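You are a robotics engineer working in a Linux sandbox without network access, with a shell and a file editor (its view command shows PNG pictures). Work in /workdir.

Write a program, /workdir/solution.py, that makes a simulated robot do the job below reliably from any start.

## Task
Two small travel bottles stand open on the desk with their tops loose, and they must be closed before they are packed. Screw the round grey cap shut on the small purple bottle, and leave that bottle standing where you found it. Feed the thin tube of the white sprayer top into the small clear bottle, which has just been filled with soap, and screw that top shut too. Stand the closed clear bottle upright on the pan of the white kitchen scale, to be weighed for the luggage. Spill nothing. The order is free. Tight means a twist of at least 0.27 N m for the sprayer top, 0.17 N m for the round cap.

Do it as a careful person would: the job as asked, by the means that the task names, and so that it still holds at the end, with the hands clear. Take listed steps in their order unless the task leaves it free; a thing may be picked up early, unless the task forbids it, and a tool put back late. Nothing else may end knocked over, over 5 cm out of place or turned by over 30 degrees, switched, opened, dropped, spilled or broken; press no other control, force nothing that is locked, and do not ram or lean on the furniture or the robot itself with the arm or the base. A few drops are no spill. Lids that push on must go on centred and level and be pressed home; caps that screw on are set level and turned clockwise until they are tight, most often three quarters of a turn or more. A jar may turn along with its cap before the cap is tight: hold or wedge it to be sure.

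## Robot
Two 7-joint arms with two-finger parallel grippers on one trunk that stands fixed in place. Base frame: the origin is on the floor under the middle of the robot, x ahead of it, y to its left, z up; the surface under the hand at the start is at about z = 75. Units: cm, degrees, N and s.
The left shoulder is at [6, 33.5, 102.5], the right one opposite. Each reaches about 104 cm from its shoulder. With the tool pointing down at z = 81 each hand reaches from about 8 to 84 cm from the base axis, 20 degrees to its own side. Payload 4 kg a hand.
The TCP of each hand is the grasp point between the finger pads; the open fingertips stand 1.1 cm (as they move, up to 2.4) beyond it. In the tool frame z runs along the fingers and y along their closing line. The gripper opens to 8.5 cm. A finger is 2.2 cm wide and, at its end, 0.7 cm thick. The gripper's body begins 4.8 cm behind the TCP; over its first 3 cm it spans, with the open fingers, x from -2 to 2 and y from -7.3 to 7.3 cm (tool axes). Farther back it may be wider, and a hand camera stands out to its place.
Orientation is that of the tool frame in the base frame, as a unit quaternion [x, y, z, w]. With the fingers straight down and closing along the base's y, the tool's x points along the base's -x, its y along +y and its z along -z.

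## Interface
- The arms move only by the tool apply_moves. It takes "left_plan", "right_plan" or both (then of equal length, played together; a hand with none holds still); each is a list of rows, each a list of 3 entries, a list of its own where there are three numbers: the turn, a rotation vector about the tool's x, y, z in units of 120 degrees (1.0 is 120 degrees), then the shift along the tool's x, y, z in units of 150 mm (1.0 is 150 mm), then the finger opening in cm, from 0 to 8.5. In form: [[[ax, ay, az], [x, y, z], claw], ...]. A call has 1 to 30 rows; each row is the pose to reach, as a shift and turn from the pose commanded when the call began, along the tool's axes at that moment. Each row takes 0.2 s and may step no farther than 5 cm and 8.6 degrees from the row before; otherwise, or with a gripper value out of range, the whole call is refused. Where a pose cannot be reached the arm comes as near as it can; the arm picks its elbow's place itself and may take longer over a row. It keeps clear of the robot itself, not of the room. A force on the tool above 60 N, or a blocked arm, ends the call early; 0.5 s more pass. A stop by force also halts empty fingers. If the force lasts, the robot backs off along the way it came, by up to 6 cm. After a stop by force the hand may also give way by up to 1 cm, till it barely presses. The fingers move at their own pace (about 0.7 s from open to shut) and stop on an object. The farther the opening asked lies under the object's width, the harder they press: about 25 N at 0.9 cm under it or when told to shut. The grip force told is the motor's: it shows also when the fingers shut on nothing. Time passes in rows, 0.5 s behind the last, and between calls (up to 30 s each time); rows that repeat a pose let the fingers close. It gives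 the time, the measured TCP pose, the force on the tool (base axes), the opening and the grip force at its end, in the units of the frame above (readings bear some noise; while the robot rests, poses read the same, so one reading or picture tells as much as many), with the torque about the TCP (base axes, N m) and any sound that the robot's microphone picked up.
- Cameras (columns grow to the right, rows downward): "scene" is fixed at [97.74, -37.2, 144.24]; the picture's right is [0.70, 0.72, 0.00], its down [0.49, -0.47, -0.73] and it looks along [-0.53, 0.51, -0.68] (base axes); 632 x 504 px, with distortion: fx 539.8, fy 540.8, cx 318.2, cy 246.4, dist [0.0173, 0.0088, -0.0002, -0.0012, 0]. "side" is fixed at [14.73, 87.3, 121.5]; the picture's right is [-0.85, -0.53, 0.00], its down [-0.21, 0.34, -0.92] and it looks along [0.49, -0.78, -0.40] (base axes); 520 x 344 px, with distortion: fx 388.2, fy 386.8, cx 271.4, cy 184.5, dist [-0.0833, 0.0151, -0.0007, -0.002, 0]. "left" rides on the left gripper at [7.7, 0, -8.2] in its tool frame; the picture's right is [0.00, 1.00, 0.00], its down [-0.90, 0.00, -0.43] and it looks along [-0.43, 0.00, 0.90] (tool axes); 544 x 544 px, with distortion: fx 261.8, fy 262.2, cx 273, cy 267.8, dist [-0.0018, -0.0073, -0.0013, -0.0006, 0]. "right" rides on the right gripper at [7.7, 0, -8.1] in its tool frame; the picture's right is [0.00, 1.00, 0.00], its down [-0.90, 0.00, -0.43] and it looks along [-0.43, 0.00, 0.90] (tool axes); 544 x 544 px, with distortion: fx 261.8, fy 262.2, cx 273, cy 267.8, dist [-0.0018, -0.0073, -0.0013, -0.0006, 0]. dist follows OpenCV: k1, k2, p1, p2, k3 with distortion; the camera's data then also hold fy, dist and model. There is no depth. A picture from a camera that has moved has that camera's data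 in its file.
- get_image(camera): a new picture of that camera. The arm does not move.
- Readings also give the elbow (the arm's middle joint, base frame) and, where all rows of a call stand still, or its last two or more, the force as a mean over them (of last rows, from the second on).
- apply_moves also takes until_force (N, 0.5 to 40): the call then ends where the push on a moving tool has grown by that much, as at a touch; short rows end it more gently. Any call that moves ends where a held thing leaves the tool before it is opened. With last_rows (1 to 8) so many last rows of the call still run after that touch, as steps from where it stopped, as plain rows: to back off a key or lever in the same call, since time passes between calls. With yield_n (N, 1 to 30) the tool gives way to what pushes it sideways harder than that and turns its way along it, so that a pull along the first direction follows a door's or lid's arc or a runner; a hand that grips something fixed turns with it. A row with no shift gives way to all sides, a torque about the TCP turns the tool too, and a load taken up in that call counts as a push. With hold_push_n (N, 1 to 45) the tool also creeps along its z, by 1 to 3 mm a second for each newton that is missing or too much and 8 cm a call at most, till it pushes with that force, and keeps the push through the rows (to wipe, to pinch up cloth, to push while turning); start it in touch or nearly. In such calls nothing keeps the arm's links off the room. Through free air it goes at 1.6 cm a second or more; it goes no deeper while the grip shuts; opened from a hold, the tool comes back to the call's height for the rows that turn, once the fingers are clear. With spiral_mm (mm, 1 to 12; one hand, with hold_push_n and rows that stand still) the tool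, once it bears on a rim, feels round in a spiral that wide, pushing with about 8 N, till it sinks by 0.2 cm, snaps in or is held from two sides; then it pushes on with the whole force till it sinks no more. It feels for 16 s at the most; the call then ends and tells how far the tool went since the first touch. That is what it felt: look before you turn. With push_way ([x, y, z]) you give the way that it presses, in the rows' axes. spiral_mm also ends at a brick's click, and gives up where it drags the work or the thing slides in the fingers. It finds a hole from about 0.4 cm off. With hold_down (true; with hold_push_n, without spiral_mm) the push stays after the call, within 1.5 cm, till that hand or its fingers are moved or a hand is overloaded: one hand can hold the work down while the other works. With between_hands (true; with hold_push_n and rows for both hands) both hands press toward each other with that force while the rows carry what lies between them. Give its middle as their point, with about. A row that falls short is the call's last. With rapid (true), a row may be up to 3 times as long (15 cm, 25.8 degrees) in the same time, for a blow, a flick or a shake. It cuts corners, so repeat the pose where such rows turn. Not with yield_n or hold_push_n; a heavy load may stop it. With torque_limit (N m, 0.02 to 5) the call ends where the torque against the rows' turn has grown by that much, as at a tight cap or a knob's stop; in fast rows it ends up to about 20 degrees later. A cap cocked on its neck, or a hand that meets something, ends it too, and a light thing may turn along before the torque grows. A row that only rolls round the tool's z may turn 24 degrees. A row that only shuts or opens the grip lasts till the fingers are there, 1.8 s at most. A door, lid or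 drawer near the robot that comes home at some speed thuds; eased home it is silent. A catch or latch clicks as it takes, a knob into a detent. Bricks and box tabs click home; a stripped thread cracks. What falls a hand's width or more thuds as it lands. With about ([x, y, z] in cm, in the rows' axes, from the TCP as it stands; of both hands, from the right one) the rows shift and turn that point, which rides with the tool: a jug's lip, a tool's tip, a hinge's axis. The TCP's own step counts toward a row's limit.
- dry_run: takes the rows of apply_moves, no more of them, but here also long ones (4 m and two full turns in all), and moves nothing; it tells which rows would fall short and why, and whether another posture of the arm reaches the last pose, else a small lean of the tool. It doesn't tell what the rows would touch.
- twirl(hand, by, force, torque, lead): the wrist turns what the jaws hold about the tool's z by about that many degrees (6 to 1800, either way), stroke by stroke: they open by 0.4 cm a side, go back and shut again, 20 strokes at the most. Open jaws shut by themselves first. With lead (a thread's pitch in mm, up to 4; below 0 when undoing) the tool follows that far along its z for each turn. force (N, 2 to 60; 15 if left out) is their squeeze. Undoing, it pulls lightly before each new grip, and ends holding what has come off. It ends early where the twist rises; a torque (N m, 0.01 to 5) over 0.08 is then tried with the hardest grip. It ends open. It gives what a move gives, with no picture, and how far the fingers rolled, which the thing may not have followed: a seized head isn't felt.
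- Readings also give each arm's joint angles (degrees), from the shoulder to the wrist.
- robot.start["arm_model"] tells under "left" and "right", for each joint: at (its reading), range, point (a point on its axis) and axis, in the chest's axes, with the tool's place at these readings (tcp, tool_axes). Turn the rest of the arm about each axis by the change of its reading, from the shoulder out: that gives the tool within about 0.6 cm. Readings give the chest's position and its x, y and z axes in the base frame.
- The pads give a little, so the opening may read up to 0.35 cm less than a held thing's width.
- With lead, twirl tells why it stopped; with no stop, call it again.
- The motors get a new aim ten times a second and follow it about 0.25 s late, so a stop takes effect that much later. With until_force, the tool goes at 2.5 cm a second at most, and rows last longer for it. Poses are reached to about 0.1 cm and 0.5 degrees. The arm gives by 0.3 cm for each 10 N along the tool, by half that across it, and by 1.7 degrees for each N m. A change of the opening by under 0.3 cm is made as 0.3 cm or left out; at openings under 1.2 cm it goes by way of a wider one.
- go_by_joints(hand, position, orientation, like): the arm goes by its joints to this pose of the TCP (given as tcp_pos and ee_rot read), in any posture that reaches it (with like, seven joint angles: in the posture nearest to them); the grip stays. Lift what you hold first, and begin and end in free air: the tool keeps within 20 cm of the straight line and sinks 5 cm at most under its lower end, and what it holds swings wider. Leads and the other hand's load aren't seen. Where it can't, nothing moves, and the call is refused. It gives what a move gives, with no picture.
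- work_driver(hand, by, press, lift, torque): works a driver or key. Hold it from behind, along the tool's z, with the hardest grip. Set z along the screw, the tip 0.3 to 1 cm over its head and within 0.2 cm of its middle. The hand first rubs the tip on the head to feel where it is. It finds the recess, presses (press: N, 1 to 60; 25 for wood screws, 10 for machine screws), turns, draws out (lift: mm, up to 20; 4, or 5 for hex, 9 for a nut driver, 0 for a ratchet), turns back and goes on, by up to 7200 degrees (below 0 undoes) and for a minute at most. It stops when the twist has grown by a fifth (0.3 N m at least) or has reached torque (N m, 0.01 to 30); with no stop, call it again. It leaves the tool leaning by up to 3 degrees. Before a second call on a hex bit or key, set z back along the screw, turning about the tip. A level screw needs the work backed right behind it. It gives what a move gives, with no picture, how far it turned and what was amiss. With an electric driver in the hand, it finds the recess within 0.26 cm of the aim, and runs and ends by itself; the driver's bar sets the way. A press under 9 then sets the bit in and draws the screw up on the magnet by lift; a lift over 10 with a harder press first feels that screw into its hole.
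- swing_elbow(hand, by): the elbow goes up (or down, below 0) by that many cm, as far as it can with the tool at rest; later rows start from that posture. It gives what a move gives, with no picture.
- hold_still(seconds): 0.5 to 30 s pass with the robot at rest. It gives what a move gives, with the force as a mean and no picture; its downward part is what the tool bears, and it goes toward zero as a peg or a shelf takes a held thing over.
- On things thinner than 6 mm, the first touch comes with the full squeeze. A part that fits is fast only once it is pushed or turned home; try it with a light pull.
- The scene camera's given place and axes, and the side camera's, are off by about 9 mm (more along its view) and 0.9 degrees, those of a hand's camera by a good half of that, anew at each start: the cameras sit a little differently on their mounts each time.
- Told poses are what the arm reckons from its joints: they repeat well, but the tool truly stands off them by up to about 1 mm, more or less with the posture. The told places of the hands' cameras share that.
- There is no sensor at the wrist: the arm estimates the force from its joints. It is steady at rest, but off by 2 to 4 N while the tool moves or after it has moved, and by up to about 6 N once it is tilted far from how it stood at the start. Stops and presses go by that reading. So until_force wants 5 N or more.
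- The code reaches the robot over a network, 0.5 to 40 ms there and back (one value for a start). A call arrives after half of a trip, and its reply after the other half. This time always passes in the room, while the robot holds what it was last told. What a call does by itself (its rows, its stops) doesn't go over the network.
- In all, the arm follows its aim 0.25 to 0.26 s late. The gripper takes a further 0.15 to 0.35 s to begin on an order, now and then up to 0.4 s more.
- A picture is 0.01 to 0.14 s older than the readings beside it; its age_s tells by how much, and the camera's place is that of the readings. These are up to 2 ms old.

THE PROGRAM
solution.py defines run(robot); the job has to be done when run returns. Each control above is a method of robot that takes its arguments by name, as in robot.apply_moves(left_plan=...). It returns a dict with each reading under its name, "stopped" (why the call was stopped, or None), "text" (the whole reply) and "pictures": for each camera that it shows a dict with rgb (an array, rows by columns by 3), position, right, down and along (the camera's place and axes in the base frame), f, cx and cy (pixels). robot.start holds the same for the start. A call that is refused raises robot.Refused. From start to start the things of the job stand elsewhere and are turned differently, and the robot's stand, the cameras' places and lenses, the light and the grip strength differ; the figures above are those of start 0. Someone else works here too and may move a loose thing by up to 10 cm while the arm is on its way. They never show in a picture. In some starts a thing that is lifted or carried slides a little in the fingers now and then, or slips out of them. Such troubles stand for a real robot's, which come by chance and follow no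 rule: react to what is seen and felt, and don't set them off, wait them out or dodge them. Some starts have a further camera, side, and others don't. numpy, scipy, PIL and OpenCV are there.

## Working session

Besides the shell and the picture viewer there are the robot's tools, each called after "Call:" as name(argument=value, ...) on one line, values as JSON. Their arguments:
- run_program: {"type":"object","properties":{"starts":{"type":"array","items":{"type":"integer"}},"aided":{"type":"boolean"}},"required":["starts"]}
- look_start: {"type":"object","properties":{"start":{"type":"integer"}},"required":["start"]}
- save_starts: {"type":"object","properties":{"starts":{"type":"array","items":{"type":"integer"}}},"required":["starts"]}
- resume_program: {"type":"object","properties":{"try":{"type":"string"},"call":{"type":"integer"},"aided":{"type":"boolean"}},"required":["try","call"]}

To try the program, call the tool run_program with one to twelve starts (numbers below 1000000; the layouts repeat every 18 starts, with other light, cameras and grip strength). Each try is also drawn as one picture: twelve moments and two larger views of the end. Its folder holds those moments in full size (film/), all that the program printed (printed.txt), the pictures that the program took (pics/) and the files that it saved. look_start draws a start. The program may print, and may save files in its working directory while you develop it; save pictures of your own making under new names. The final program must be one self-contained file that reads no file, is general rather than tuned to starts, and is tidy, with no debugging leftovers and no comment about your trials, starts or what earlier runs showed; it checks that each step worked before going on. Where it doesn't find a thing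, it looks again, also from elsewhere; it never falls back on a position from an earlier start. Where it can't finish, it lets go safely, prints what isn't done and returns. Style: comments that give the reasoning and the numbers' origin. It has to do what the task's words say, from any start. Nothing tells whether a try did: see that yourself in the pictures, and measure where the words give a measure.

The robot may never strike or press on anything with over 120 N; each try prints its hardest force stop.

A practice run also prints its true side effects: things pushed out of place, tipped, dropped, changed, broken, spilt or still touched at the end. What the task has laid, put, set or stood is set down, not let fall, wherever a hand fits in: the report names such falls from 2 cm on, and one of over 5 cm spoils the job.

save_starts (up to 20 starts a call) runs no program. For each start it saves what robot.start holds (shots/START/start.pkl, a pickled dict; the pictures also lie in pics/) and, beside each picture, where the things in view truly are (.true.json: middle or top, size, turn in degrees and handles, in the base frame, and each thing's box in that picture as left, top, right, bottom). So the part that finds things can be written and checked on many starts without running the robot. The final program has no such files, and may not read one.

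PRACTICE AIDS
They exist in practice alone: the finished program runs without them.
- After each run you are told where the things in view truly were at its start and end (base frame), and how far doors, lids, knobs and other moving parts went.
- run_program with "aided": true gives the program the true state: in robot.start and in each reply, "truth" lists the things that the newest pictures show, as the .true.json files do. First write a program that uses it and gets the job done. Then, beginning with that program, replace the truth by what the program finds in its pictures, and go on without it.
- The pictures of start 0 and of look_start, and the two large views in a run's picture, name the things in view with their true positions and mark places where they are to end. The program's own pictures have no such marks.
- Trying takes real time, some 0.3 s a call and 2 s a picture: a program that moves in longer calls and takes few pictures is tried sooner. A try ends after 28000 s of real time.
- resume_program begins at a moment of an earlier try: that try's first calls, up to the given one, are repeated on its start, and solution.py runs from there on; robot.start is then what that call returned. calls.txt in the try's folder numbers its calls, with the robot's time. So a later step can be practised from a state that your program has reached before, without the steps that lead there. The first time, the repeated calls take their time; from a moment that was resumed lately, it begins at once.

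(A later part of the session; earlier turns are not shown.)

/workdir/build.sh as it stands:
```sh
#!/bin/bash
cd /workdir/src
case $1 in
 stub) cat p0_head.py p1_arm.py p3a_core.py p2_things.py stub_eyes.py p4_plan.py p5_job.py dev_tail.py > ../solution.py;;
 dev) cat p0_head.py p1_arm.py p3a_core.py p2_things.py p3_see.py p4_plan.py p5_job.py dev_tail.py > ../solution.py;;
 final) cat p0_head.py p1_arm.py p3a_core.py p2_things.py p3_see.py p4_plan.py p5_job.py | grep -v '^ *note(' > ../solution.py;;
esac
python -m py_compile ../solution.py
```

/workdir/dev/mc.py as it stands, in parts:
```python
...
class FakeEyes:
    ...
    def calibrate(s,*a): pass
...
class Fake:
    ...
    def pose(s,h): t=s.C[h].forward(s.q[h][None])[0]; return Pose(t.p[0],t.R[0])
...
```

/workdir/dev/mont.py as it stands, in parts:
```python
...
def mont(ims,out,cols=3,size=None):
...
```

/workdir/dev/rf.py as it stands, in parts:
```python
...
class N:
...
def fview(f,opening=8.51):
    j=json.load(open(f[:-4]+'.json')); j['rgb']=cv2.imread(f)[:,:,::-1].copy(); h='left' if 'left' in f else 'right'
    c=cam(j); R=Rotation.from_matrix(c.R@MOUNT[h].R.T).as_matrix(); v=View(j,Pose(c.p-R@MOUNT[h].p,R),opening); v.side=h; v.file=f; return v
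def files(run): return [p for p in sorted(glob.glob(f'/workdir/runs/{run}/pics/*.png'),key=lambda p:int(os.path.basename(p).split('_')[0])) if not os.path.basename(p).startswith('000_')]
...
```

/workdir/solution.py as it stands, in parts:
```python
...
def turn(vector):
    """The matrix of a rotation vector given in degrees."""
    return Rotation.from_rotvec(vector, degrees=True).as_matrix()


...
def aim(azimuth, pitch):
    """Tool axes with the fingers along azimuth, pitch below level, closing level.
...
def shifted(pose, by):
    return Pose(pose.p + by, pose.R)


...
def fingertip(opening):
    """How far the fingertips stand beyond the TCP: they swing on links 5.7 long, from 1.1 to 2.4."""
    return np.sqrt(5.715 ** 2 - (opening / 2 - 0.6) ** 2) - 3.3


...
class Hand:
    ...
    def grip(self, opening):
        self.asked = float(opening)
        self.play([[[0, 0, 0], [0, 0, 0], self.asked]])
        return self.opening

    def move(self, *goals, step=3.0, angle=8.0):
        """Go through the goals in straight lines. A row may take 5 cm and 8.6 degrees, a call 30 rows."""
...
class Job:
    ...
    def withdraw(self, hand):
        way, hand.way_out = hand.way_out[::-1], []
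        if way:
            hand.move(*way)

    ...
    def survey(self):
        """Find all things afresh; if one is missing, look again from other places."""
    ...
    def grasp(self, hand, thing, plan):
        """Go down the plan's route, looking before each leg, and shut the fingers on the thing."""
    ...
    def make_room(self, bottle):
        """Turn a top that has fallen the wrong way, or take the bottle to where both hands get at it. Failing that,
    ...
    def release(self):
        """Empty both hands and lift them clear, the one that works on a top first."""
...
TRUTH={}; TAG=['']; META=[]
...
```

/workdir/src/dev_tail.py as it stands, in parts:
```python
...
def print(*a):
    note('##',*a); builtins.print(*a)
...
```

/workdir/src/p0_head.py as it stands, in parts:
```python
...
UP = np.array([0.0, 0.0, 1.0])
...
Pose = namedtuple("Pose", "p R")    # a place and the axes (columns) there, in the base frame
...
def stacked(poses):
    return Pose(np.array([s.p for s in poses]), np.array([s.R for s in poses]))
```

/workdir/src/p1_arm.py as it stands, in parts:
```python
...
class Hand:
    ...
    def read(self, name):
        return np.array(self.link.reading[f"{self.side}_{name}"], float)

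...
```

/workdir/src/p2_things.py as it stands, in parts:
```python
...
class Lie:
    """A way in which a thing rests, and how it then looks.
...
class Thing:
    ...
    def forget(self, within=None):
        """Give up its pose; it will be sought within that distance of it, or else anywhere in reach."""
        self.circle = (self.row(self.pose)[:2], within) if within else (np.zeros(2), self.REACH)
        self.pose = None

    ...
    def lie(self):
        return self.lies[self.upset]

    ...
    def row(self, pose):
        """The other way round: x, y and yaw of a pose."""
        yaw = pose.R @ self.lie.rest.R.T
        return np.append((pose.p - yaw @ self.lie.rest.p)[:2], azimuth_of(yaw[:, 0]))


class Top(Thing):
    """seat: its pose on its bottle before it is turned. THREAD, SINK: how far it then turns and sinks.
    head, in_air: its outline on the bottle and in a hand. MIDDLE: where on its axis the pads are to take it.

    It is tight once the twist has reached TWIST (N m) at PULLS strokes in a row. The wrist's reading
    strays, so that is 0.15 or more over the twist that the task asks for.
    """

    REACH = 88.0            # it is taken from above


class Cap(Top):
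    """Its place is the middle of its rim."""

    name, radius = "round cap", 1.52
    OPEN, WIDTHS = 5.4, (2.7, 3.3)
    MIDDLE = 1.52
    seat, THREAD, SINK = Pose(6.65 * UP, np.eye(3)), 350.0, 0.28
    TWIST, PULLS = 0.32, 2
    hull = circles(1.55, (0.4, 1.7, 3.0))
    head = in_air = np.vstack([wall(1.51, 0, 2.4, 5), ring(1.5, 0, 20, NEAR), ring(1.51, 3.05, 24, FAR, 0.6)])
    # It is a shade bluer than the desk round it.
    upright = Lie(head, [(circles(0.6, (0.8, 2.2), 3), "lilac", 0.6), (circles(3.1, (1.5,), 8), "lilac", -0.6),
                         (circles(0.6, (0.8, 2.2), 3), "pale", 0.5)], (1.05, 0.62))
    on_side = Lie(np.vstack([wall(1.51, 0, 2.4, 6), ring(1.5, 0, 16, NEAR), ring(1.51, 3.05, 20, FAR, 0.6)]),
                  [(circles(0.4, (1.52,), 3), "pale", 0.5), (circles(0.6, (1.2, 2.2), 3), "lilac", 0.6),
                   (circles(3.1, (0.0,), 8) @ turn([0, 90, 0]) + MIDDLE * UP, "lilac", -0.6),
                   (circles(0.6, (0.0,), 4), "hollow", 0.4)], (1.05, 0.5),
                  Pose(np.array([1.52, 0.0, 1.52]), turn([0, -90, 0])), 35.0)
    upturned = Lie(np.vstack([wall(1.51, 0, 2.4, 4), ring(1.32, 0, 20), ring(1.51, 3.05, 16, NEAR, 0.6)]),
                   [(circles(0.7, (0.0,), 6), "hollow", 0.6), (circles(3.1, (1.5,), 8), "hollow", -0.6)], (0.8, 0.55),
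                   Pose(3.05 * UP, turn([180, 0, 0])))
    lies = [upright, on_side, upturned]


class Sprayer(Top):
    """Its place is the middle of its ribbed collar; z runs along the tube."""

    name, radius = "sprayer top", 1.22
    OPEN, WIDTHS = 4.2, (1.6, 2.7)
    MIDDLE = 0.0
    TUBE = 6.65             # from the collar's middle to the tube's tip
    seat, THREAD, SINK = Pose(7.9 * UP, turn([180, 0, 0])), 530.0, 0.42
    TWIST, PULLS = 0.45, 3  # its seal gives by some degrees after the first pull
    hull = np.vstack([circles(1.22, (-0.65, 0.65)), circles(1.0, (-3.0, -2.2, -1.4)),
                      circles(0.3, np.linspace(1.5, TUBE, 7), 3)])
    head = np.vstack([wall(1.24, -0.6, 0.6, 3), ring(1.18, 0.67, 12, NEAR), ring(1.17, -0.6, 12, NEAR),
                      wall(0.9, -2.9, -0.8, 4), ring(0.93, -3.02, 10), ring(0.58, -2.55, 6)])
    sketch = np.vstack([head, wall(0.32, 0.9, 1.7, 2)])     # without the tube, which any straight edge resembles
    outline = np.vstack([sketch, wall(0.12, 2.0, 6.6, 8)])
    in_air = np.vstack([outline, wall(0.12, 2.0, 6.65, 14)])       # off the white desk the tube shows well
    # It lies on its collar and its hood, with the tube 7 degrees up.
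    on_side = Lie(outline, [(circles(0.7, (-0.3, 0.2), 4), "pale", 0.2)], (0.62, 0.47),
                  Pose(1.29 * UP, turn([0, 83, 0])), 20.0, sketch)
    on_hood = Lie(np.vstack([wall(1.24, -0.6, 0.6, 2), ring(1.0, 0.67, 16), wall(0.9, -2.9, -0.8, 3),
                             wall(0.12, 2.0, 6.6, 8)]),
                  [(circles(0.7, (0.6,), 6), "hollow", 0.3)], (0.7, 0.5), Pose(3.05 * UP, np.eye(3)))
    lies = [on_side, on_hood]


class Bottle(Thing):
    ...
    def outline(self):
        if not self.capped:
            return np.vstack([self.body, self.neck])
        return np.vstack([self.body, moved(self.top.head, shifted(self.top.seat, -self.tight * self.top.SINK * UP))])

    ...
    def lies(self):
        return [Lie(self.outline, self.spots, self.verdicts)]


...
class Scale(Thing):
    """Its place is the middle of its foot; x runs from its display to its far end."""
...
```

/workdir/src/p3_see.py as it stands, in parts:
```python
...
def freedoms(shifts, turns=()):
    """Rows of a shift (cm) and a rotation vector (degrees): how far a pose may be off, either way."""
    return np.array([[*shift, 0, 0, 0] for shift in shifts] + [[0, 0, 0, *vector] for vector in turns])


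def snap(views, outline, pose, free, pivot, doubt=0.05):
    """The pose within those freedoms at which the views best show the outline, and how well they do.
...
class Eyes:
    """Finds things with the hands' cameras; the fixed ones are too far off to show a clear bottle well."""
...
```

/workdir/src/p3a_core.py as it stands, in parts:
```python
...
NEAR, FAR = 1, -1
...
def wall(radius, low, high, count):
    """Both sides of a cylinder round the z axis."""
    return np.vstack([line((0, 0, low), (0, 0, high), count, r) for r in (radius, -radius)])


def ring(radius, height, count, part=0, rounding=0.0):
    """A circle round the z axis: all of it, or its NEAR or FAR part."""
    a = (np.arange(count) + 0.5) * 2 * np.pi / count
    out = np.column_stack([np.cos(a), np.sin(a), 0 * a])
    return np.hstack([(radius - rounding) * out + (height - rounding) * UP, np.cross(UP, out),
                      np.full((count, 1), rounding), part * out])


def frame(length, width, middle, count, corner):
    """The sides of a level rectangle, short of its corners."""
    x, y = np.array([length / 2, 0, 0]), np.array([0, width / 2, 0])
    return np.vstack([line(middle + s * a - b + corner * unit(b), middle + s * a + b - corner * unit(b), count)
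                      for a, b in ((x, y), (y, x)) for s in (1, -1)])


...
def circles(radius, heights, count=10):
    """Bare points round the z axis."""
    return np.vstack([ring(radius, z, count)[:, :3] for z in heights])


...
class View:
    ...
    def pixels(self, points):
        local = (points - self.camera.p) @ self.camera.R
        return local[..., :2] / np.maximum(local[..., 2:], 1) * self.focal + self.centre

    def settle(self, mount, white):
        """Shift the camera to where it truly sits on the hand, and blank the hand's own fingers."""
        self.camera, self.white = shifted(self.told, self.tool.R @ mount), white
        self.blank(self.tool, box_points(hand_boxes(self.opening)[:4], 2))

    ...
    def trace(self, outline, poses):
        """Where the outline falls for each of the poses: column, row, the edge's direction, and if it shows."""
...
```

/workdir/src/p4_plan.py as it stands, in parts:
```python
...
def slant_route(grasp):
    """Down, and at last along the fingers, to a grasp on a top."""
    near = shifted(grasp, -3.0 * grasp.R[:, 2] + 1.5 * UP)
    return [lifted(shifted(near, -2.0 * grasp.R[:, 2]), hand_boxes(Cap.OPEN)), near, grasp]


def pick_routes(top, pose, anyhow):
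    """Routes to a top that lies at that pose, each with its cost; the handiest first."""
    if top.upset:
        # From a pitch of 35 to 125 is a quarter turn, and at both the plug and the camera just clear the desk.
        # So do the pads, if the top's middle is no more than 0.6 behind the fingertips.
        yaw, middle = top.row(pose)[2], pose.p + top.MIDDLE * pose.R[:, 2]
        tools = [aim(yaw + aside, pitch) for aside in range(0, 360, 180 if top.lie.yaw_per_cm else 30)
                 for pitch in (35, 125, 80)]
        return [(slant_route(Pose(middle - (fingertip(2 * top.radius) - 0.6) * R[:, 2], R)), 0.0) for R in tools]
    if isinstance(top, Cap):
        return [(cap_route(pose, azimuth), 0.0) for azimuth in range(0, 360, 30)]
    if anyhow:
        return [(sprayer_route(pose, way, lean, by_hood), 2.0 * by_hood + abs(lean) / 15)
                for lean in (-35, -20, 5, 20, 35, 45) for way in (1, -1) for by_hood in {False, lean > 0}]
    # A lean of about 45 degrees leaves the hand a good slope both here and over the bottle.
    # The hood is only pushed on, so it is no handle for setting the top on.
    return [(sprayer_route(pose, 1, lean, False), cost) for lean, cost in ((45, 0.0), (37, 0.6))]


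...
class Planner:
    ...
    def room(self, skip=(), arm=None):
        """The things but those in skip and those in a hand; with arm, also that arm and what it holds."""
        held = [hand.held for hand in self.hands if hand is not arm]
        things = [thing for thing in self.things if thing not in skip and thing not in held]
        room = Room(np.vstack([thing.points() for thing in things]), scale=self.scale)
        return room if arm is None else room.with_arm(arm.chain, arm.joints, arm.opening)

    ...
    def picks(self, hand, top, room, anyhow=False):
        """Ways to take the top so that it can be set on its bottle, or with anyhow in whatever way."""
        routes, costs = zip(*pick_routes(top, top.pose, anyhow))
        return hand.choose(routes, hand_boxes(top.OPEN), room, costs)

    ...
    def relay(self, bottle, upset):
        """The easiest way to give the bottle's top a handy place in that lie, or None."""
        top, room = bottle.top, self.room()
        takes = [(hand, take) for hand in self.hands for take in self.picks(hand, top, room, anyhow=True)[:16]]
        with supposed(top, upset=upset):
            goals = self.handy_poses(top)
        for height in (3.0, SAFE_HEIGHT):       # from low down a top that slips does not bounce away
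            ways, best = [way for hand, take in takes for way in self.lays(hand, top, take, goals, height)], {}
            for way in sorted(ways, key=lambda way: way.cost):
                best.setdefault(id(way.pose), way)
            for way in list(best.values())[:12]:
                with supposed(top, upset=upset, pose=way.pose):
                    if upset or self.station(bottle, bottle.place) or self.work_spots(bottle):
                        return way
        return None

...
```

Call:
resume_program(try="039_start149", call=136, aided=true)

```text
start 149: the program ran to its end; ended at 672 s after 176 calls; force stops 0; side effects: none; picture: runs/043_start149/film.png
truly, at the start (base frame, cm): cooling lotion bottle middle [44.5, -17.6, 78.7], turned 137.0 degrees; travel spray bottle middle [77.5, -29.3, 78.9], turned 139.0 degrees; kitchen scale pan top [59.8, 5.1, 76.8], turned -90.0 degrees; kitchen scale tare button middle [49.4, -0.4, 76.9], slid to -0.0 (shut 0.0, open 0.2); kitchen scale middle [58.0, 5.1, 75.9], turned -90.0 degrees; round cap middle [52.0, -17.0, 76.5], turned -90.0 degrees; clear sprayer hood middle [66.5, -12.1, 76.1], turned -24.0 degrees; sprayer button middle [66.5, -12.2, 76.1], slid to -0.0 (shut 0.0, open 0.4); sprayer top middle [69.1, -8.3, 76.6], turned -24.0 degrees; right desk drawer middle [59.0, -10.3, 64.9], slid to 0.0 (shut 0.0, open 35.0)
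truly, at the end (base frame, cm): cooling lotion bottle middle [44.6, -17.6, 78.7], turned 134.0 degrees; travel spray bottle middle [59.9, 5.0, 80.7], turned -176.0 degrees; kitchen scale pan top [59.8, 5.1, 76.8], turned -90.0 degrees; kitchen scale tare button middle [49.4, -0.4, 76.9], slid to -0.0 (shut 0.0, open 0.2); clear sprayer hood middle [59.9, 5.0, 86.2], turned -85.0 degrees; sprayer button middle [59.9, 5.0, 86.3], slid to -0.0 (shut 0.0, open 0.4); sprayer top middle [59.9, 5.0, 81.6], turned -85.0 degrees; kitchen scale middle [58.0, 5.1, 75.9], turned -90.0 degrees; round cap middle [44.6, -17.6, 82.9], turned -176.0 degrees; crumpled tissue middle [82.2, 21.9, 75.7], its own corners [[75.5, 23.2, 76.0], [80.8, 15.4, 75.8], [88.8, 19.9, 75.6], [85.3, 28.6, 75.5]], 74% lying open
truly, parts that move: kitchen scale tare button slides from 0 (shut) to 2 (open) mm: -0 at the start, -0 to -0 on the way, -0 at the end; sprayer button slides from 0 (shut) to 4 (open) mm: -0 at the start, -0 to -0 on the way, -0 at the end; right desk drawer slides from 0 (shut) to 350 (open) mm: 0 at the start, 0 to 0 on the way, 0 at the end; left desk drawer slides from 0 (shut) to 350 (open) mm: 0 at the start, 0 to 0 on the way, 0 at the end; laptop lid turns from 0 (shut) to 135 (open) degrees: -0 at the start, -0 to -0 on the way, -0 at the end; hand soap pump slides from 0 (shut) to 13 (open) mm: -0 at the start, -0 to -0 on the way, -0 at the end
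```

```bash
cd /workdir; grep  "sprayer\|##" runs/043_start149/log.txt | cut -c1-130 | head -9; cat > dev/v3.py <<'E'
exec(open('/workdir/dev/rf.py').read())
sys.path.insert(0,'/workdir/dev'); from mont import mont
def load(run):
    M=[m for m in pickle.load(open(f'/workdir/runs/{run}/meta.pkl','rb')) if m]; F=files(run)[-len(M):]; vs=[]
    for m,f in zip(M,F):
        v=fview(f,m['read'][m['cam']+'_opening']); v.m=m; vs.append(v)
    e=Eyes(None,Scale())
    for h in('left','right'): e.calibrate(N(h),[v for v in vs[:12] if v.side==h])
    for v in vs: v.settle(*e.cameras[v.side])
    return vs,e
def over(v,outline,pose,r=3.2,S=240,draw=True):
    c=pose.p+1.5*pose.R[:,2]; u=v.pixels(c); d=(c-v.camera.p)@v.camera.R[:,2]; s=r/d*262; k=S/(2*s)
    im=cv2.warpAffine(v.rgb[:,:,::-1].copy(),np.array([[k,0,S/2-k*u[0]],[0,k,S/2-k*u[1]]]),(S,S),flags=cv2.INTER_CUBIC); im=cv2.convertScaleAbs(im,alpha=1.4)
    a,b,_,_,sh=v.trace(outline,stacked([pose]))
    for x,y,z in zip(a[0],b[0],sh[0]):
        if z and draw: cv2.circle(im,(int(S/2+k*(x-u[0])),int(S/2+k*(y-u[1]))),1,(0,0,255),-1)
    return im
if __name__=='__main__':
    vs,e=load('042_start148'); ims=[]
    for v in vs[11:22]:
        st=v.m['state']; p=st['poses']['round cap']
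        if p and st['upset']['round cap']:
            ims.append(over(v,Cap.lies[st['upset']['round cap']].outline,Pose(*p))); t=v.m['truth']['round cap']
    print(t); mont(ims,'/workdir/dev/o1.png',4)
E
python dev/v3.py
```

```text
search sprayer top 0 [ 64.77  -4.05 173.93] [0.46 0.41 0.4 ] err [-1.13  7.65] 174
search sprayer top 1 [ 65.91 -11.72   0.  ] [1.11 1.11 0.41] err [ 0.01 -0.02] 0
search sprayer top 0 [ 64.77  -4.13 173.28] [0.46 0.46 0.46] err [-1.13  7.57] 173
search sprayer top 1 [ 65.9  -11.72   0.  ] [1.1 1.1 1.1] err [ 0.   -0.02] 0
confirm sprayer top 1.08 [ 0.02 -0.07  0.  ] err [ 0.02 -0.09] 0
confirm sprayer top 1.08 [0.03 0.02 0.  ] err [ 0.05 -0.08] 0
confirm sprayer top 1.07 [0.02 0.02 0.  ] err [ 0.07 -0.06] 0
   WATCH clear sprayer hood in None [ 65.9 -11.7  76.2] -> [ 62.5 -14.8  76.1] tilt 96 yaw 20.0
confirm sprayer top 0.83 [-0.64 -0.7  -4.89] err [ 0.02 -0.2 ] -1
{'name': 'round cap', 'centre': [52.9, -24.7, 76.6], 'size': [3.1, 3.0, 3.1], 'yaw': 161.0, 'tilt': 103, 'foot_top_z': [74.5, 78.6]}
```

View /workdir/dev/o1.png

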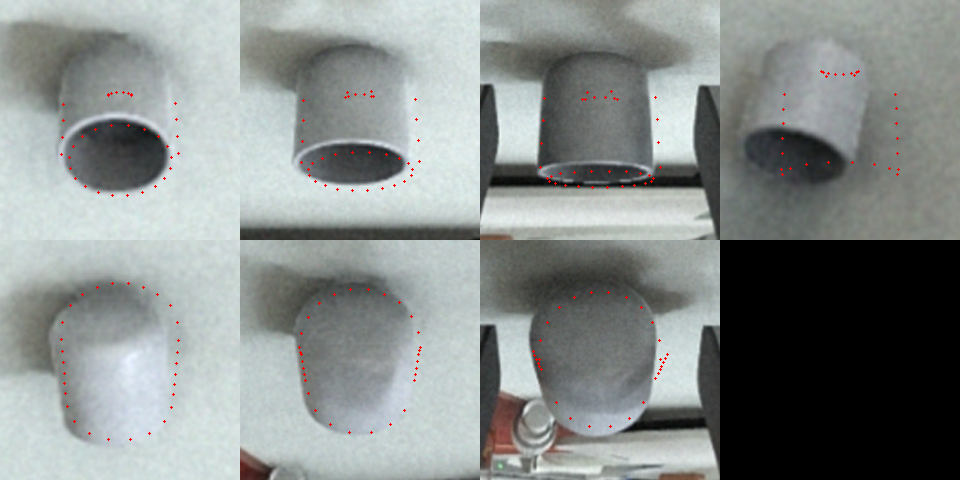

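```bash
cd /workdir; cat > dev/v4.py <<'E'
exec(open('/workdir/dev/v3.py').read().split("if __name__")[0])
vs,e=load('042_start148'); G={1:[],2:[]}
for v in vs[11:22]:
    st=v.m['state']; p=st['poses']['round cap']
    if p and st['upset']['round cap']: G[st['upset']['round cap']].append(v); v.P=Pose(*p)
def flip(o): return o*[1,1,1,1,1,1,-1,1,1,1]
def facing(o,n): return np.hstack([o[:,:7],np.tile(n,(len(o),1))])
below=np.vstack([facing(ring(1.37,0,20),-UP),flip(ring(1.51,3.05,20,NEAR,0.6))])
O={2:np.vstack([wall(1.51,0,2.4,5),below]),1:np.vstack([Cap.head,below])}
ims=[]
for k in(2,1):
    V=G[k]; P=V[-1].P; c=P.p+1.5*P.R[:,2]
    if k==1: V=V[:3]
    for _ in range(2): P,fit=snap(V,O[k],P,freedoms(np.eye(3)*.7,[15*P.R[:,0],15*P.R[:,1]]),c,0.0)
    print(k,(P.p+1.52*P.R[:,2]).round(2),P.R[:,2].round(2),round(fit,2),V[-1].m['truth']['round cap'])
    ims+=[over(v,O[k],P) for v in G[k]]
mont(ims,'/workdir/dev/o1.png',4)
E
python dev/v4.py
```

```text
2 [ 52.5  -21.54  76.34] [ 0.  0. -1.] 0.88 {'name': 'round cap', 'centre': [52.5, -21.4, 76.3], 'size': [3.1, 3.0, 3.1], 'yaw': 153.0, 'tilt': 180, 'foot_top_z': [74.7, 77.9]}
1 [ 52.91 -24.56  76.44] [-0.35 -0.91 -0.21] 0.52 {'name': 'round cap', 'centre': [52.9, -24.7, 76.6], 'size': [3.1, 3.0, 3.1], 'yaw': 161.0, 'tilt': 103, 'foot_top_z': [74.5, 78.6]}
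```

View /workdir/dev/o1.png

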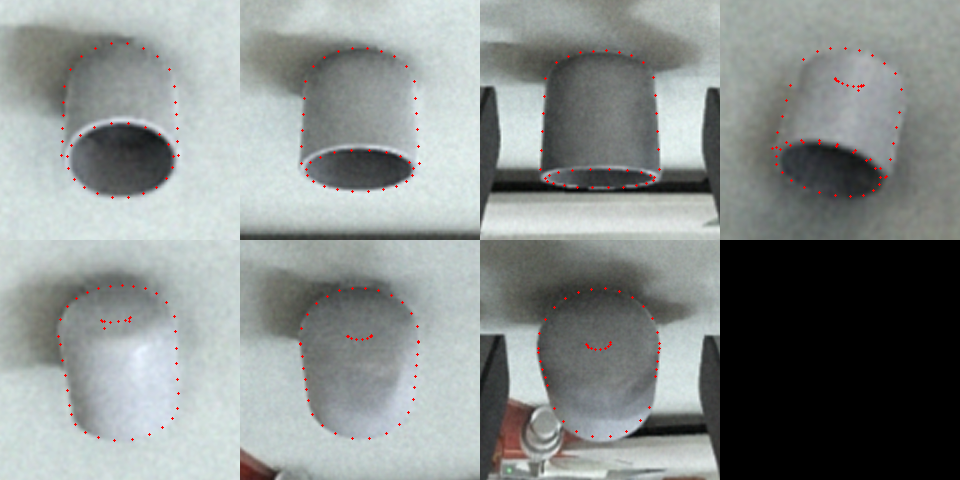

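```bash
cd /workdir; cat > dev/ed7.py <<'E'
import sys; sys.path.insert(0,'/workdir/dev'); from ed import *
cut('p2_things.py','    # It is a shade bluer','    lies = [upright','''    # Seen from its open end, it shows its dark inside and the other silhouette of its rounded edge.
    underside = np.vstack([on_face(ring(1.37, 0, 20), -UP), ring(0.31, 1.85, 20, NEAR, -0.6)])
    # It is a shade bluer than the desk round it.
    upright = Lie(head, [(circles(0.6, (0.8, 2.2), 3), "lilac", 0.6), (circles(3.1, (1.5,), 8), "lilac", -0.6),
                         (circles(0.6, (0.8, 2.2), 3), "pale", 0.5)], (1.05, 0.62))
    on_side = Lie(np.vstack([head, underside]),
                  [(circles(0.4, (1.5,), 3), "pale", 0.5), (circles(0.6, (1.2, 2.2), 3), "lilac", 0.6),
                   (circles(3.1, (0.0,), 8) @ turn([0, 90, 0]) + 1.5 * UP, "lilac", -0.6),
                   (circles(0.6, (0.0,), 4), "hollow", 0.4)], (1.05, 0.5),
                  Pose(np.array([1.48, 0.0, 1.84]), turn([0, -103, 0])), 35.0)      # the closed end dips by 13
    upturned = Lie(np.vstack([wall(1.51, 0, 2.4, 5), underside]),
                   [(circles(0.7, (0.0,), 6), "hollow", 0.6), (circles(3.1, (1.5,), 8), "hollow", -0.6)], (0.85, 0.6),
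                   Pose(2.86 * UP, turn([180, 0, 0])))
''')
sub('p2_things.py',('    MIDDLE = 1.52\n','    GRIPS = {1: 1.55, 2: 1.35}\n'),('    MIDDLE = 0.0\n','    GRIPS = {1: 0.0}\n'),
('''    head, in_air: its outline on the bottle and in a hand. MIDDLE: where on its axis the pads are to take it.
''','''    head, in_air: its outline on the bottle and in a hand. GRIPS: where on its axis to take it in each wrong lie.
'''))
sub('p3a_core.py',('def frame(length','''def on_face(outline, normal):
    return np.hstack([outline[:, :7], np.tile(normal, (len(outline), 1))])


def frame(length'''))
cut('p4_plan.py','        # From a pitch of 35 to 125','    if isinstance(top, Cap):','''        # To turn it, the hand pitches over between 30 and 133, where the plug and the camera just clear
        # the desk. So do the pads, if the top's middle is no more than 0.6 behind the fingertips.
        yaw, middle = top.row(pose)[2], pose.p + top.GRIPS[top.upset] * pose.R[:, 2]
        tools = [(aim(yaw + aside, pitch), cost) for aside in range(0, 360, 180 if top.lie.yaw_per_cm else 30)
                 for pitch, cost in ((30, 0.0), (45, 0.0), (80, 2.0), (120, 0.0), (133, 0.0))]
        return [(slant_route(Pose(middle - (fingertip(2 * top.radius) - 0.6) * R[:, 2], R)), cost) for R, cost in tools]
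''')
sub('p4_plan.py',('anyhow=True)[:16]','anyhow=True)[:20]'))
E
python dev/ed7.py
cat > dev/hook_drop.py <<'E'

def hook(job):
    g=np.random.default_rng(int(job.link.reading['pictures']['scene']['f']*1000)); job.cap.touched=job.sprayer.touched=True
    drops=0; fresh=False
    for _ in range(16):
        try:
            if not fresh:
                job.survey(); fresh=True; t=TRUTH['round cap']
                builtins.print('seen',job.cap.upset,job.cap.pose and job.cap.row(job.cap.pose).round(1),'true',t['centre'],t['tilt'])
                if job.cap.pose is None: break
            if job.cap.upset:
                u=job.cap.upset; ok=job.make_room(job.purple); builtins.print(' relay',u,'->',job.cap.upset,ok,'true tilt',TRUTH['round cap']['tilt'])
                if not ok: break
                continue
            if drops==3: break
            hand,plan=min(((h,p) for h in job.hands for p in job.planner.picks(h,job.cap,job.planner.room())),key=lambda x:x[1].cost)
            job.grasp(hand,job.cap,plan); hand.way_out=[plan.route[0]]; drops+=1
            hand.move(shifted(hand.pose,g.uniform(6,11)*UP)); hand.move(Pose(hand.pose.p,hand.pose.R@turn([0,g.choice([-1,1])*g.uniform(20,45),0])))
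            hand.grip(6); job.cap.forget(); hand.held=None; job.withdraw(hand); fresh=False
        except (Setback,Unfinished) as e:
            print('trouble',e); job.release(); fresh=False
    job.run=lambda: None
E
./build.sh dev; cat dev/hook_drop.py >> solution.py; python - <<'E'
exec(open('/workdir/dev/rf.py').read())
a=ring(1.51,3.05,4,NEAR,0.6); a[:,6]*=-1; print(np.allclose(a,ring(0.31,1.85,4,NEAR,-0.6)))
E
```

```text
True
```

Call:
run_program(starts=[82,150,151], aided=true)

```text
start 82: the program ran to its end; ended at 414 s after 214 calls; force stops 0; side effects: none; picture: runs/044_start82/film.png
truly, at the start (base frame, cm): cooling lotion bottle middle [58.1, -31.5, 78.7], turned 142.0 degrees; travel spray bottle middle [78.5, -7.6, 78.9], turned 138.0 degrees; kitchen scale pan top [59.8, 10.8, 76.8], turned -90.0 degrees; kitchen scale tare button middle [49.4, 5.3, 76.9], slid to -0.0 (shut 0.0, open 0.2); round cap middle [52.0, -12.0, 76.5], turned -90.0 degrees; kitchen scale middle [58.0, 10.8, 75.9], turned -90.0 degrees; clear sprayer hood middle [66.5, -7.1, 76.1], turned -24.0 degrees; sprayer button middle [66.5, -7.2, 76.1], slid to -0.0 (shut 0.0, open 0.4)
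truly, at the end (base frame, cm): cooling lotion bottle middle [58.1, -31.5, 78.7], turned 142.0 degrees; travel spray bottle middle [78.5, -7.6, 78.9], turned 138.0 degrees; kitchen scale pan top [59.8, 10.8, 76.8], turned -90.0 degrees; round cap middle [52.1, -19.8, 76.5], turned -116.0 degrees; clear sprayer hood middle [66.5, -7.1, 76.1], turned -24.0 degrees; sprayer button middle [66.5, -7.2, 76.1], slid to -0.0 (shut 0.0, open 0.4); sprayer top middle [69.1, -3.3, 76.6], turned -24.0 degrees; kitchen scale tare button middle [49.4, 5.3, 76.9], slid to -0.0 (shut 0.0, open 0.2); kitchen scale middle [58.0, 10.8, 75.9], turned -90.0 degrees; pointed cap middle [92.6, -11.5, 84.1], turned -90.0 degrees; hand soap pump middle [92.6, -23.6, 93.7], slid to -0.0 (shut 0.0, open 1.3); saline bottle middle [92.6, -11.5, 78.7], turned -90.0 degrees; hand soap bottle collar middle [93.4, -24.3, 83.6], turned -132.0 degrees; hand soap bottle middle [93.4, -24.3, 82.8], turned -132.0 degrees
truly, parts that move: kitchen scale tare button slides from 0 (shut) to 2 (open) mm: -0 at the start, -0 to -0 on the way, -0 at the end; sprayer button slides from 0 (shut) to 4 (open) mm: -0 at the start, -0 to -0 on the way, -0 at the end; right desk drawer slides from 0 (shut) to 350 (open) mm: 0 at the start, 0 to 0 on the way, 0 at the end; laptop lid turns from 0 (shut) to 135 (open) degrees: -0 at the start, -0 to -0 on the way, -0 at the end; hand soap pump slides from 0 (shut) to 13 (open) mm: -0 at the start, -0 to -0 on the way, -0 at the end
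seen 0 [ 51.8 -12.1   0. ] true [52.0, -12.0, 76.5] 0
seen 0 [ 53.5 -18.7   0. ] true [53.6, -18.8, 76.5] 0
seen 2 [ 51.6 -16.1   0. ] true [51.6, -16.1, 76.3] 180
 relay 2 -> 1 True true tilt 103
 relay 1 -> 0 True true tilt 0
seen 1 [51.8  0.4 90.1] true [52.0, 0.5, 76.6] 103
 relay 1 -> 0 True true tilt 0

start 150: the program ran to its end; ended at 624 s after 331 calls; force stops 0; side effects: none; picture: runs/044_start150/film.png
truly, at the start (base frame, cm): cooling lotion bottle middle [68.0, 5.6, 78.7], turned -70.0 degrees; travel spray bottle middle [76.5, -15.9, 78.9], turned 142.0 degrees; kitchen scale pan top [64.8, 40.9, 76.8], turned -90.0 degrees; round cap middle [57.0, -12.0, 76.5], turned -90.0 degrees; kitchen scale tare button middle [54.4, 35.4, 76.9], slid to -0.0 (shut 0.0, open 0.2); kitchen scale middle [63.0, 40.9, 75.9], turned -90.0 degrees; clear sprayer hood middle [71.5, -7.1, 76.1], turned -24.0 degrees; sprayer button middle [71.5, -7.2, 76.1], slid to -0.0 (shut 0.0, open 0.4); sprayer top middle [74.1, -3.3, 76.6], turned -24.0 degrees
truly, at the end (base frame, cm): cooling lotion bottle middle [68.0, 5.6, 78.7], turned -70.0 degrees; travel spray bottle middle [76.5, -15.9, 78.9], turned 142.0 degrees; kitchen scale pan top [64.8, 40.9, 76.8], turned -90.0 degrees; round cap middle [60.1, -16.1, 76.5], turned -21.0 degrees; clear sprayer hood middle [71.5, -7.1, 76.1], turned -24.0 degrees; sprayer button middle [71.5, -7.2, 76.1], slid to -0.0 (shut 0.0, open 0.4); sprayer top middle [74.1, -3.3, 76.6], turned -24.0 degrees; kitchen scale tare button middle [54.4, 35.4, 76.9], slid to -0.0 (shut 0.0, open 0.2); kitchen scale middle [63.0, 40.9, 75.9], turned -90.0 degrees; right desk drawer middle [64.0, -5.3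, 64.9], slid to 0.0 (shut 0.0, open 35.0); hand soap pump middle [97.6, -23.6, 93.7], slid to -0.0 (shut 0.0, open 1.3); hand soap bottle middle [98.4, -24.3, 82.8], turned -132.0 degrees; pointed cap middle [97.6, -11.5, 84.1], turned -90.0 degrees; saline bottle middle [97.6, -11.5, 78.7], turned -90.0 degrees
truly, parts that move: kitchen scale tare button slides from 0 (shut) to 2 (open) mm: -0 at the start, -0 to -0 on the way, -0 at the end; sprayer button slides from 0 (shut) to 4 (open) mm: -0 at the start, -0 to -0 on the way, -0 at the end; right desk drawer slides from 0 (shut) to 350 (open) mm: 0 at the start, 0 to 0 on the way, 0 at the end; left desk drawer slides from 0 (shut) to 350 (open) mm: 0 at the start, 0 to 0 on the way, 0 at the end; laptop lid turns from 0 (shut) to 135 (open) degrees: -0 at the start, -0 to -0 on the way, -0 at the end; hand soap pump slides from 0 (shut) to 13 (open) mm: -0 at the start, -0 to -0 on the way, -0 at the end
seen 0 [ 56.7 -11.9   0. ] true [57.0, -12.0, 76.5] 0
seen 2 [ 62.8 -20.5   0. ] true [62.9, -20.5, 76.5] 180
 relay 2 -> 1 True true tilt 103
 relay 1 -> 0 True true tilt 0
seen 2 [ 59.1 -10.    0. ] true [59.2, -10.0, 76.5] 180
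 relay 2 -> 1 True true tilt 103
 relay 1 -> 0 True true tilt 103
trouble the fingers did not shut on the round cap
seen 1 [  57.1  -13.  -132.2] true [57.3, -13.0, 76.6] 103
 relay 1 -> 1 True true tilt 103
 relay 1 -> 0 True true tilt 103
seen 2 [ 61.9 -12.6   0. ] true [61.8, -12.8, 76.5] 180
 relay 2 -> 1 True true tilt 103
 relay 1 -> 0 True true tilt 0

start 151: the program ran to its end; ended at 467 s after 259 calls; force stops 0; side effects: none; picture: runs/044_start151/film.png
truly, at the start (base frame, cm): cooling lotion bottle middle [45.4, 11.0, 78.7], turned 105.0 degrees; travel spray bottle middle [78.2, -6.2, 78.9], turned 57.0 degrees; kitchen scale pan top [59.8, 38.1, 76.8], turned -90.0 degrees; round cap middle [52.0, -7.0, 76.5], turned -90.0 degrees; clear sprayer hood middle [66.5, -2.1, 76.1], turned -24.0 degrees; sprayer button middle [66.5, -2.2, 76.1], slid to -0.0 (shut 0.0, open 0.4); sprayer top middle [69.1, 1.7, 76.6], turned -24.0 degrees; kitchen scale tare button middle [49.4, 32.6, 76.9], slid to -0.0 (shut 0.0, open 0.2); right desk drawer middle [59.0, -0.3, 64.9], slid to 0.0 (shut 0.0, open 35.0); hand soap pump middle [92.6, -18.6, 93.7], slid to -0.0 (shut 0.0, open 1.3); kitchen scale middle [58.0, 38.1, 75.9], turned -90.0 degrees; hand soap bottle collar middle [93.4, -19.3, 83.6], turned -132.0 degrees
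truly, at the end (base frame, cm): cooling lotion bottle middle [45.4, 11.0, 78.7], turned 105.0 degrees; travel spray bottle middle [78.2, -6.2, 78.9], turned 57.0 degrees; kitchen scale pan top [59.8, 38.1, 76.8], turned -90.0 degrees; round cap middle [55.6, 3.0, 76.5], turned -60.0 degrees; kitchen scale tare button middle [49.4, 32.6, 76.9], slid to -0.0 (shut 0.0, open 0.2); kitchen scale middle [58.0, 38.1, 75.9], turned -90.0 degrees; clear sprayer hood middle [66.5, -2.1, 76.1], turned -24.0 degrees; sprayer button middle [66.5, -2.2, 76.1], slid to -0.0 (shut 0.0, open 0.4); sprayer top middle [69.1, 1.7, 76.6], turned -24.0 degrees; right desk drawer middle [59.0, -0.3, 64.9], slid to 0.0 (shut 0.0, open 35.0); left desk drawer middle [59.0, 64.6, 64.9], slid to 0.0 (shut 0.0, open 35.0); tissue middle [80.8, 52.9, 75.4], its own corners [[76.0, 62.9, 75.0], [72.9, 44.3, 75.4], [78.8, 51.2, 76.1], [89.7, 60.4, 75.1]], 85% lying open
truly, parts that move: sprayer button slides from 0 (shut) to 4 (open) mm: -0 at the start, -0 to -0 on the way, -0 at the end; kitchen scale tare button slides from 0 (shut) to 2 (open) mm: -0 at the start, -0 to -0 on the way, -0 at the end; right desk drawer slides from 0 (shut) to 350 (open) mm: 0 at the start, 0 to 0 on the way, 0 at the end; hand soap pump slides from 0 (shut) to 13 (open) mm: -0 at the start, -0 to -0 on the way, -0 at the end; left desk drawer slides from 0 (shut) to 350 (open) mm: 0 at the start, 0 to 0 on the way, 0 at the end
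seen 0 [51.6 -6.9  0. ] true [52.0, -7.0, 76.5] 0
seen 2 [ 61.2 -14.1   0. ] true [61.3, -14.3, 76.5] 180
 relay 2 -> 1 True true tilt 103
 relay 1 -> 0 True true tilt 0
seen 1 [59.5  0.3 91.6] true [59.6, 0.1, 76.6] 103
trouble the fingers did not shut on the round cap
seen 1 [60.3  0.1 87.1] true [60.4, -0.1, 76.6] 103
 relay 1 -> 0 True true tilt 0
seen 0 [55.5  3.   0. ] true [55.6, 3.0, 76.5] 0
```

```bash
cd /workdir; grep -h "^search round" runs/044*/log.txt | awk '{printf "%s ", $0; if ($4==2) print ""}' | sed 's/search round cap//g; s/err//g; s/  */ /g' | cut -c1-200; grep -h "confirm round\|##\|WATCH\|/2[0-9] \|/1[0-9] " runs/044_start150/log.txt | grep -v " go " | sed -n 30,75p | sed 's/q\[[^]]*\]//; s/  */ /g' | cut -c1-110
```

```text
 0 [ 56.7 -11.95 0. ] [1.39 1.38 1.38] [-0.3 0.05] 1 [ 56.83 -11.86 44.04] [1.15 1.15 1.15] [-0.17 0.14] 2 [ 57. -12.02 0. ] [0.54 0.52 0.47] [ 0. -0.02] 
 0 [ 63.14 -20.46 0. ] [1.15 1.15 1.15] [0.24 0.04] 1 [54.62 33.59 86.2 ] [1.19 1.1 1.09] [-8.28 54.09] 2 [ 62.79 -20.5 0. ] [1.35 1.35 1.35] [-0.11 -0. ] 
 0 [ 59.19 -10. 0. ] [1.07 1.06 1.06] [-0.01 -0. ] 1 [54.66 33.59 89.28] [1.16 1.14 1.07] [-4.54 43.59] 2 [ 59.11 -10.02 0. ] [1.44 1.44 1.44] [-0.09 -0.02] 
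 0 [ 56.91 -12.94 0. ] [1.17 1.16 1.15] [-0.39 0.06] 1 [ 57.06 -12.97 227.76] [1.64 1.63 1.62] [-0.24 0.03] 2 [43.02 -8. 0. ] [0.37 0.36 0.35] [-14.28 5. ] 
 0 [ 61.92 -12.72 0. ] [1.11 1.11 1.09] [0.12 0.08] 1 [54.27 33.61 87.65] [1.11 1.1 1.09] [-7.53 46.41] 2 [ 61.88 -12.65 0. ] [1.4 1.4 1.4] [0.08 0.15] 
 0 [51.61 -6.94 0. ] [1.33 1.33 1.32] [-0.39 0.06] 1 [ 51.9 -6.67 345.53] [1.05 1.05 1.04] [-0.1 0.33] 2 [51.77 -6.94 0. ] [0.45 0.37 0.36] [-0.23 0.06] 
 0 [ 61.2 -14.1 0. ] [0.97 0.97 0.96] [-0.1 0.2] 1 [ 40.7 5.33 175.33] [1.02 1. 1. ] [-20.6 19.63] 2 [ 61.18 -14.14 0. ] [1.35 1.35 1.22] [-0.12 0.16] 
 0 [59.24 -0.11 0. ] [0.96 0.95 0.95] [-0.36 -0.21] 1 [59.52 0.32 91.65] [1.4 1.38 1.05] [-0.08 0.22] 2 [38.21 1.36 0. ] [0.37 0.36 0.35] [-21.39 1.26] 
 0 [59.87 0.32 0. ] [0.97 0.97 0.96] [-0.53 0.42] 1 [60.34 0.11 87.12] [1.39 1.38 1.38] [-0.06 0.21] 2 [61.46 -0.2 0. ] [0.33 0.33 0.27] [ 1.06 -0.1 ] 
 0 [55.55 2.97 0. ] [1.3 1.3 1.3] [-0.05 -0.03] 1 [55.45 3.08 -7.97] [1.08 1.07 1.07] [-0.15 0.08] 2 [55.47 3.13 0. ] [0.45 0.37 0.36] [-0.13 0.13] 
 0 [ 51.85 -12.12 0. ] [1.38 1.38 1.38] [-0.15 -0.12] 1 [ 51.88 -12. 56.33] [1.12 1.12 1.12] [-0.12 -0. ] 2 [ 51.95 -12.03 0. ] [0.49 0.37 0.37] [-0.05 -0.03] 
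 0 [ 53.49 -18.72 0. ] [1.37 1.37 1.37] [-0.11 0.08] 1 [ 53.54 -18.9 327.97] [1.05 1.04 1.03] [-0.06 -0.1 ] 2 [ 53.49 -18.71 0. ] [0.54 0.36 0.36] [-0.11 0.09] 
 0 [ 51.7 -16.21 0. ] [1.19 1.18 1.18] [ 0.1 -0.11] 1 [ 51.96 -15.51 235.02] [1.1 1.07 1.06] [0.36 0.59] 2 [ 51.55 -16.1 0. ] [1.34 1.34 1.34] [-0.05 -0. ] 
 0 [51.49 0.45 0. ] [1. 0.99 0.99] [-0.51 -0.05] 1 [51.79 0.44 90.12] [1.42 1.42 1.37] [-0.21 -0.06] 2 [54.67 1. 0. ] [0.49 0.49 0.49] [2.67 0.5 ] 
confirm round cap 1.01 [-0.02 0.03 0. ] err [-0.19 -0.17]
## trouble the fingers did not shut on the round cap
 WATCH round cap in None [ 56.9 -12.7 76.6] -> [ 57.3 -13. 76.6] tilt 103 yaw 172.0
confirm round cap 1.51 [ 0.02 -0.17 -3.23] err [-0.23 -0.15]
confirm round cap 1.51 [0.01 0.08 1.41] err [-0.21 -0.07]
confirm round cap 1.41 [-0.02 0.01 -0.5 ] err [-0.23 -0.06]
 WATCH round cap in None [ 57.3 -13. 76.6] -> [ 56.7 -11.7 76.6] tilt 103 yaw -154.0
confirm round cap 1.56 [0.55 0.1 3.87] err [-0.15 -0.2 ]
confirm round cap 0.95 [-0.24 -0.22 70.11] err [-0.38 -0.42]
confirm round cap 0.97 [ 0.06 -0.32 3.22] err [-0.32 -0.73]
confirm round cap 0.91 [ 0.12 0.46 16.62] err [-0.2 -0.28]
 WATCH round cap in None [ 56.7 -11.7 76.6] -> [ 56.3 -12.6 76.6] tilt 103 yaw 66.0
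confirm round cap 1.02 [ 0.44 -0.52 0. ] err [0.14 0.08]
confirm round cap 1.10 [-0.34 -0.33 0. ] err [-0.2 -0.26]
confirm round cap 0.93 [-0.03 -0.04 0. ] err [-0.23 -0.29]
confirm round cap 0.99 [-0.01 0.01 0. ] err [-0.24 -0.29]
 WATCH round cap in None [ 56.3 -12.6 76.6] -> [ 61.8 -12.8 76.5] tilt 180 yaw 33.0
confirm round cap 1.44 [-0.02 -0.26 0. ] err [ 0.06 -0.11]
confirm round cap 1.55 [0.03 0.12 0. ] err [0.08 0.01]
confirm round cap 1.13 [-0.02 0. 0. ] err [0.06 0.02]
 WATCH round cap in None [ 61.8 -12.8 76.5] -> [ 59.6 -16.4 76.6] tilt 103 yaw 32.0
confirm round cap 1.17 [-0.57 0.01 1.71] err [-0.17 0.41]
confirm round cap 0.93 [ 0.05 -0.6 -4.59] err [-0.12 -0.19]
confirm round cap 0.99 [ 0.03 -0.02 -2.46] err [-0.09 -0.21]
confirm round cap 0.98 [-0.01 -0.04 0.58] err [-0.1 -0.24]
 WATCH round cap in None [ 59.6 -16.4 76.6] -> [ 60.1 -16.1 76.5] tilt 0 yaw -21.0
confirm round cap 1.13 [-0.05 -0.15 0. ] err [-0.15 -0.05]
```

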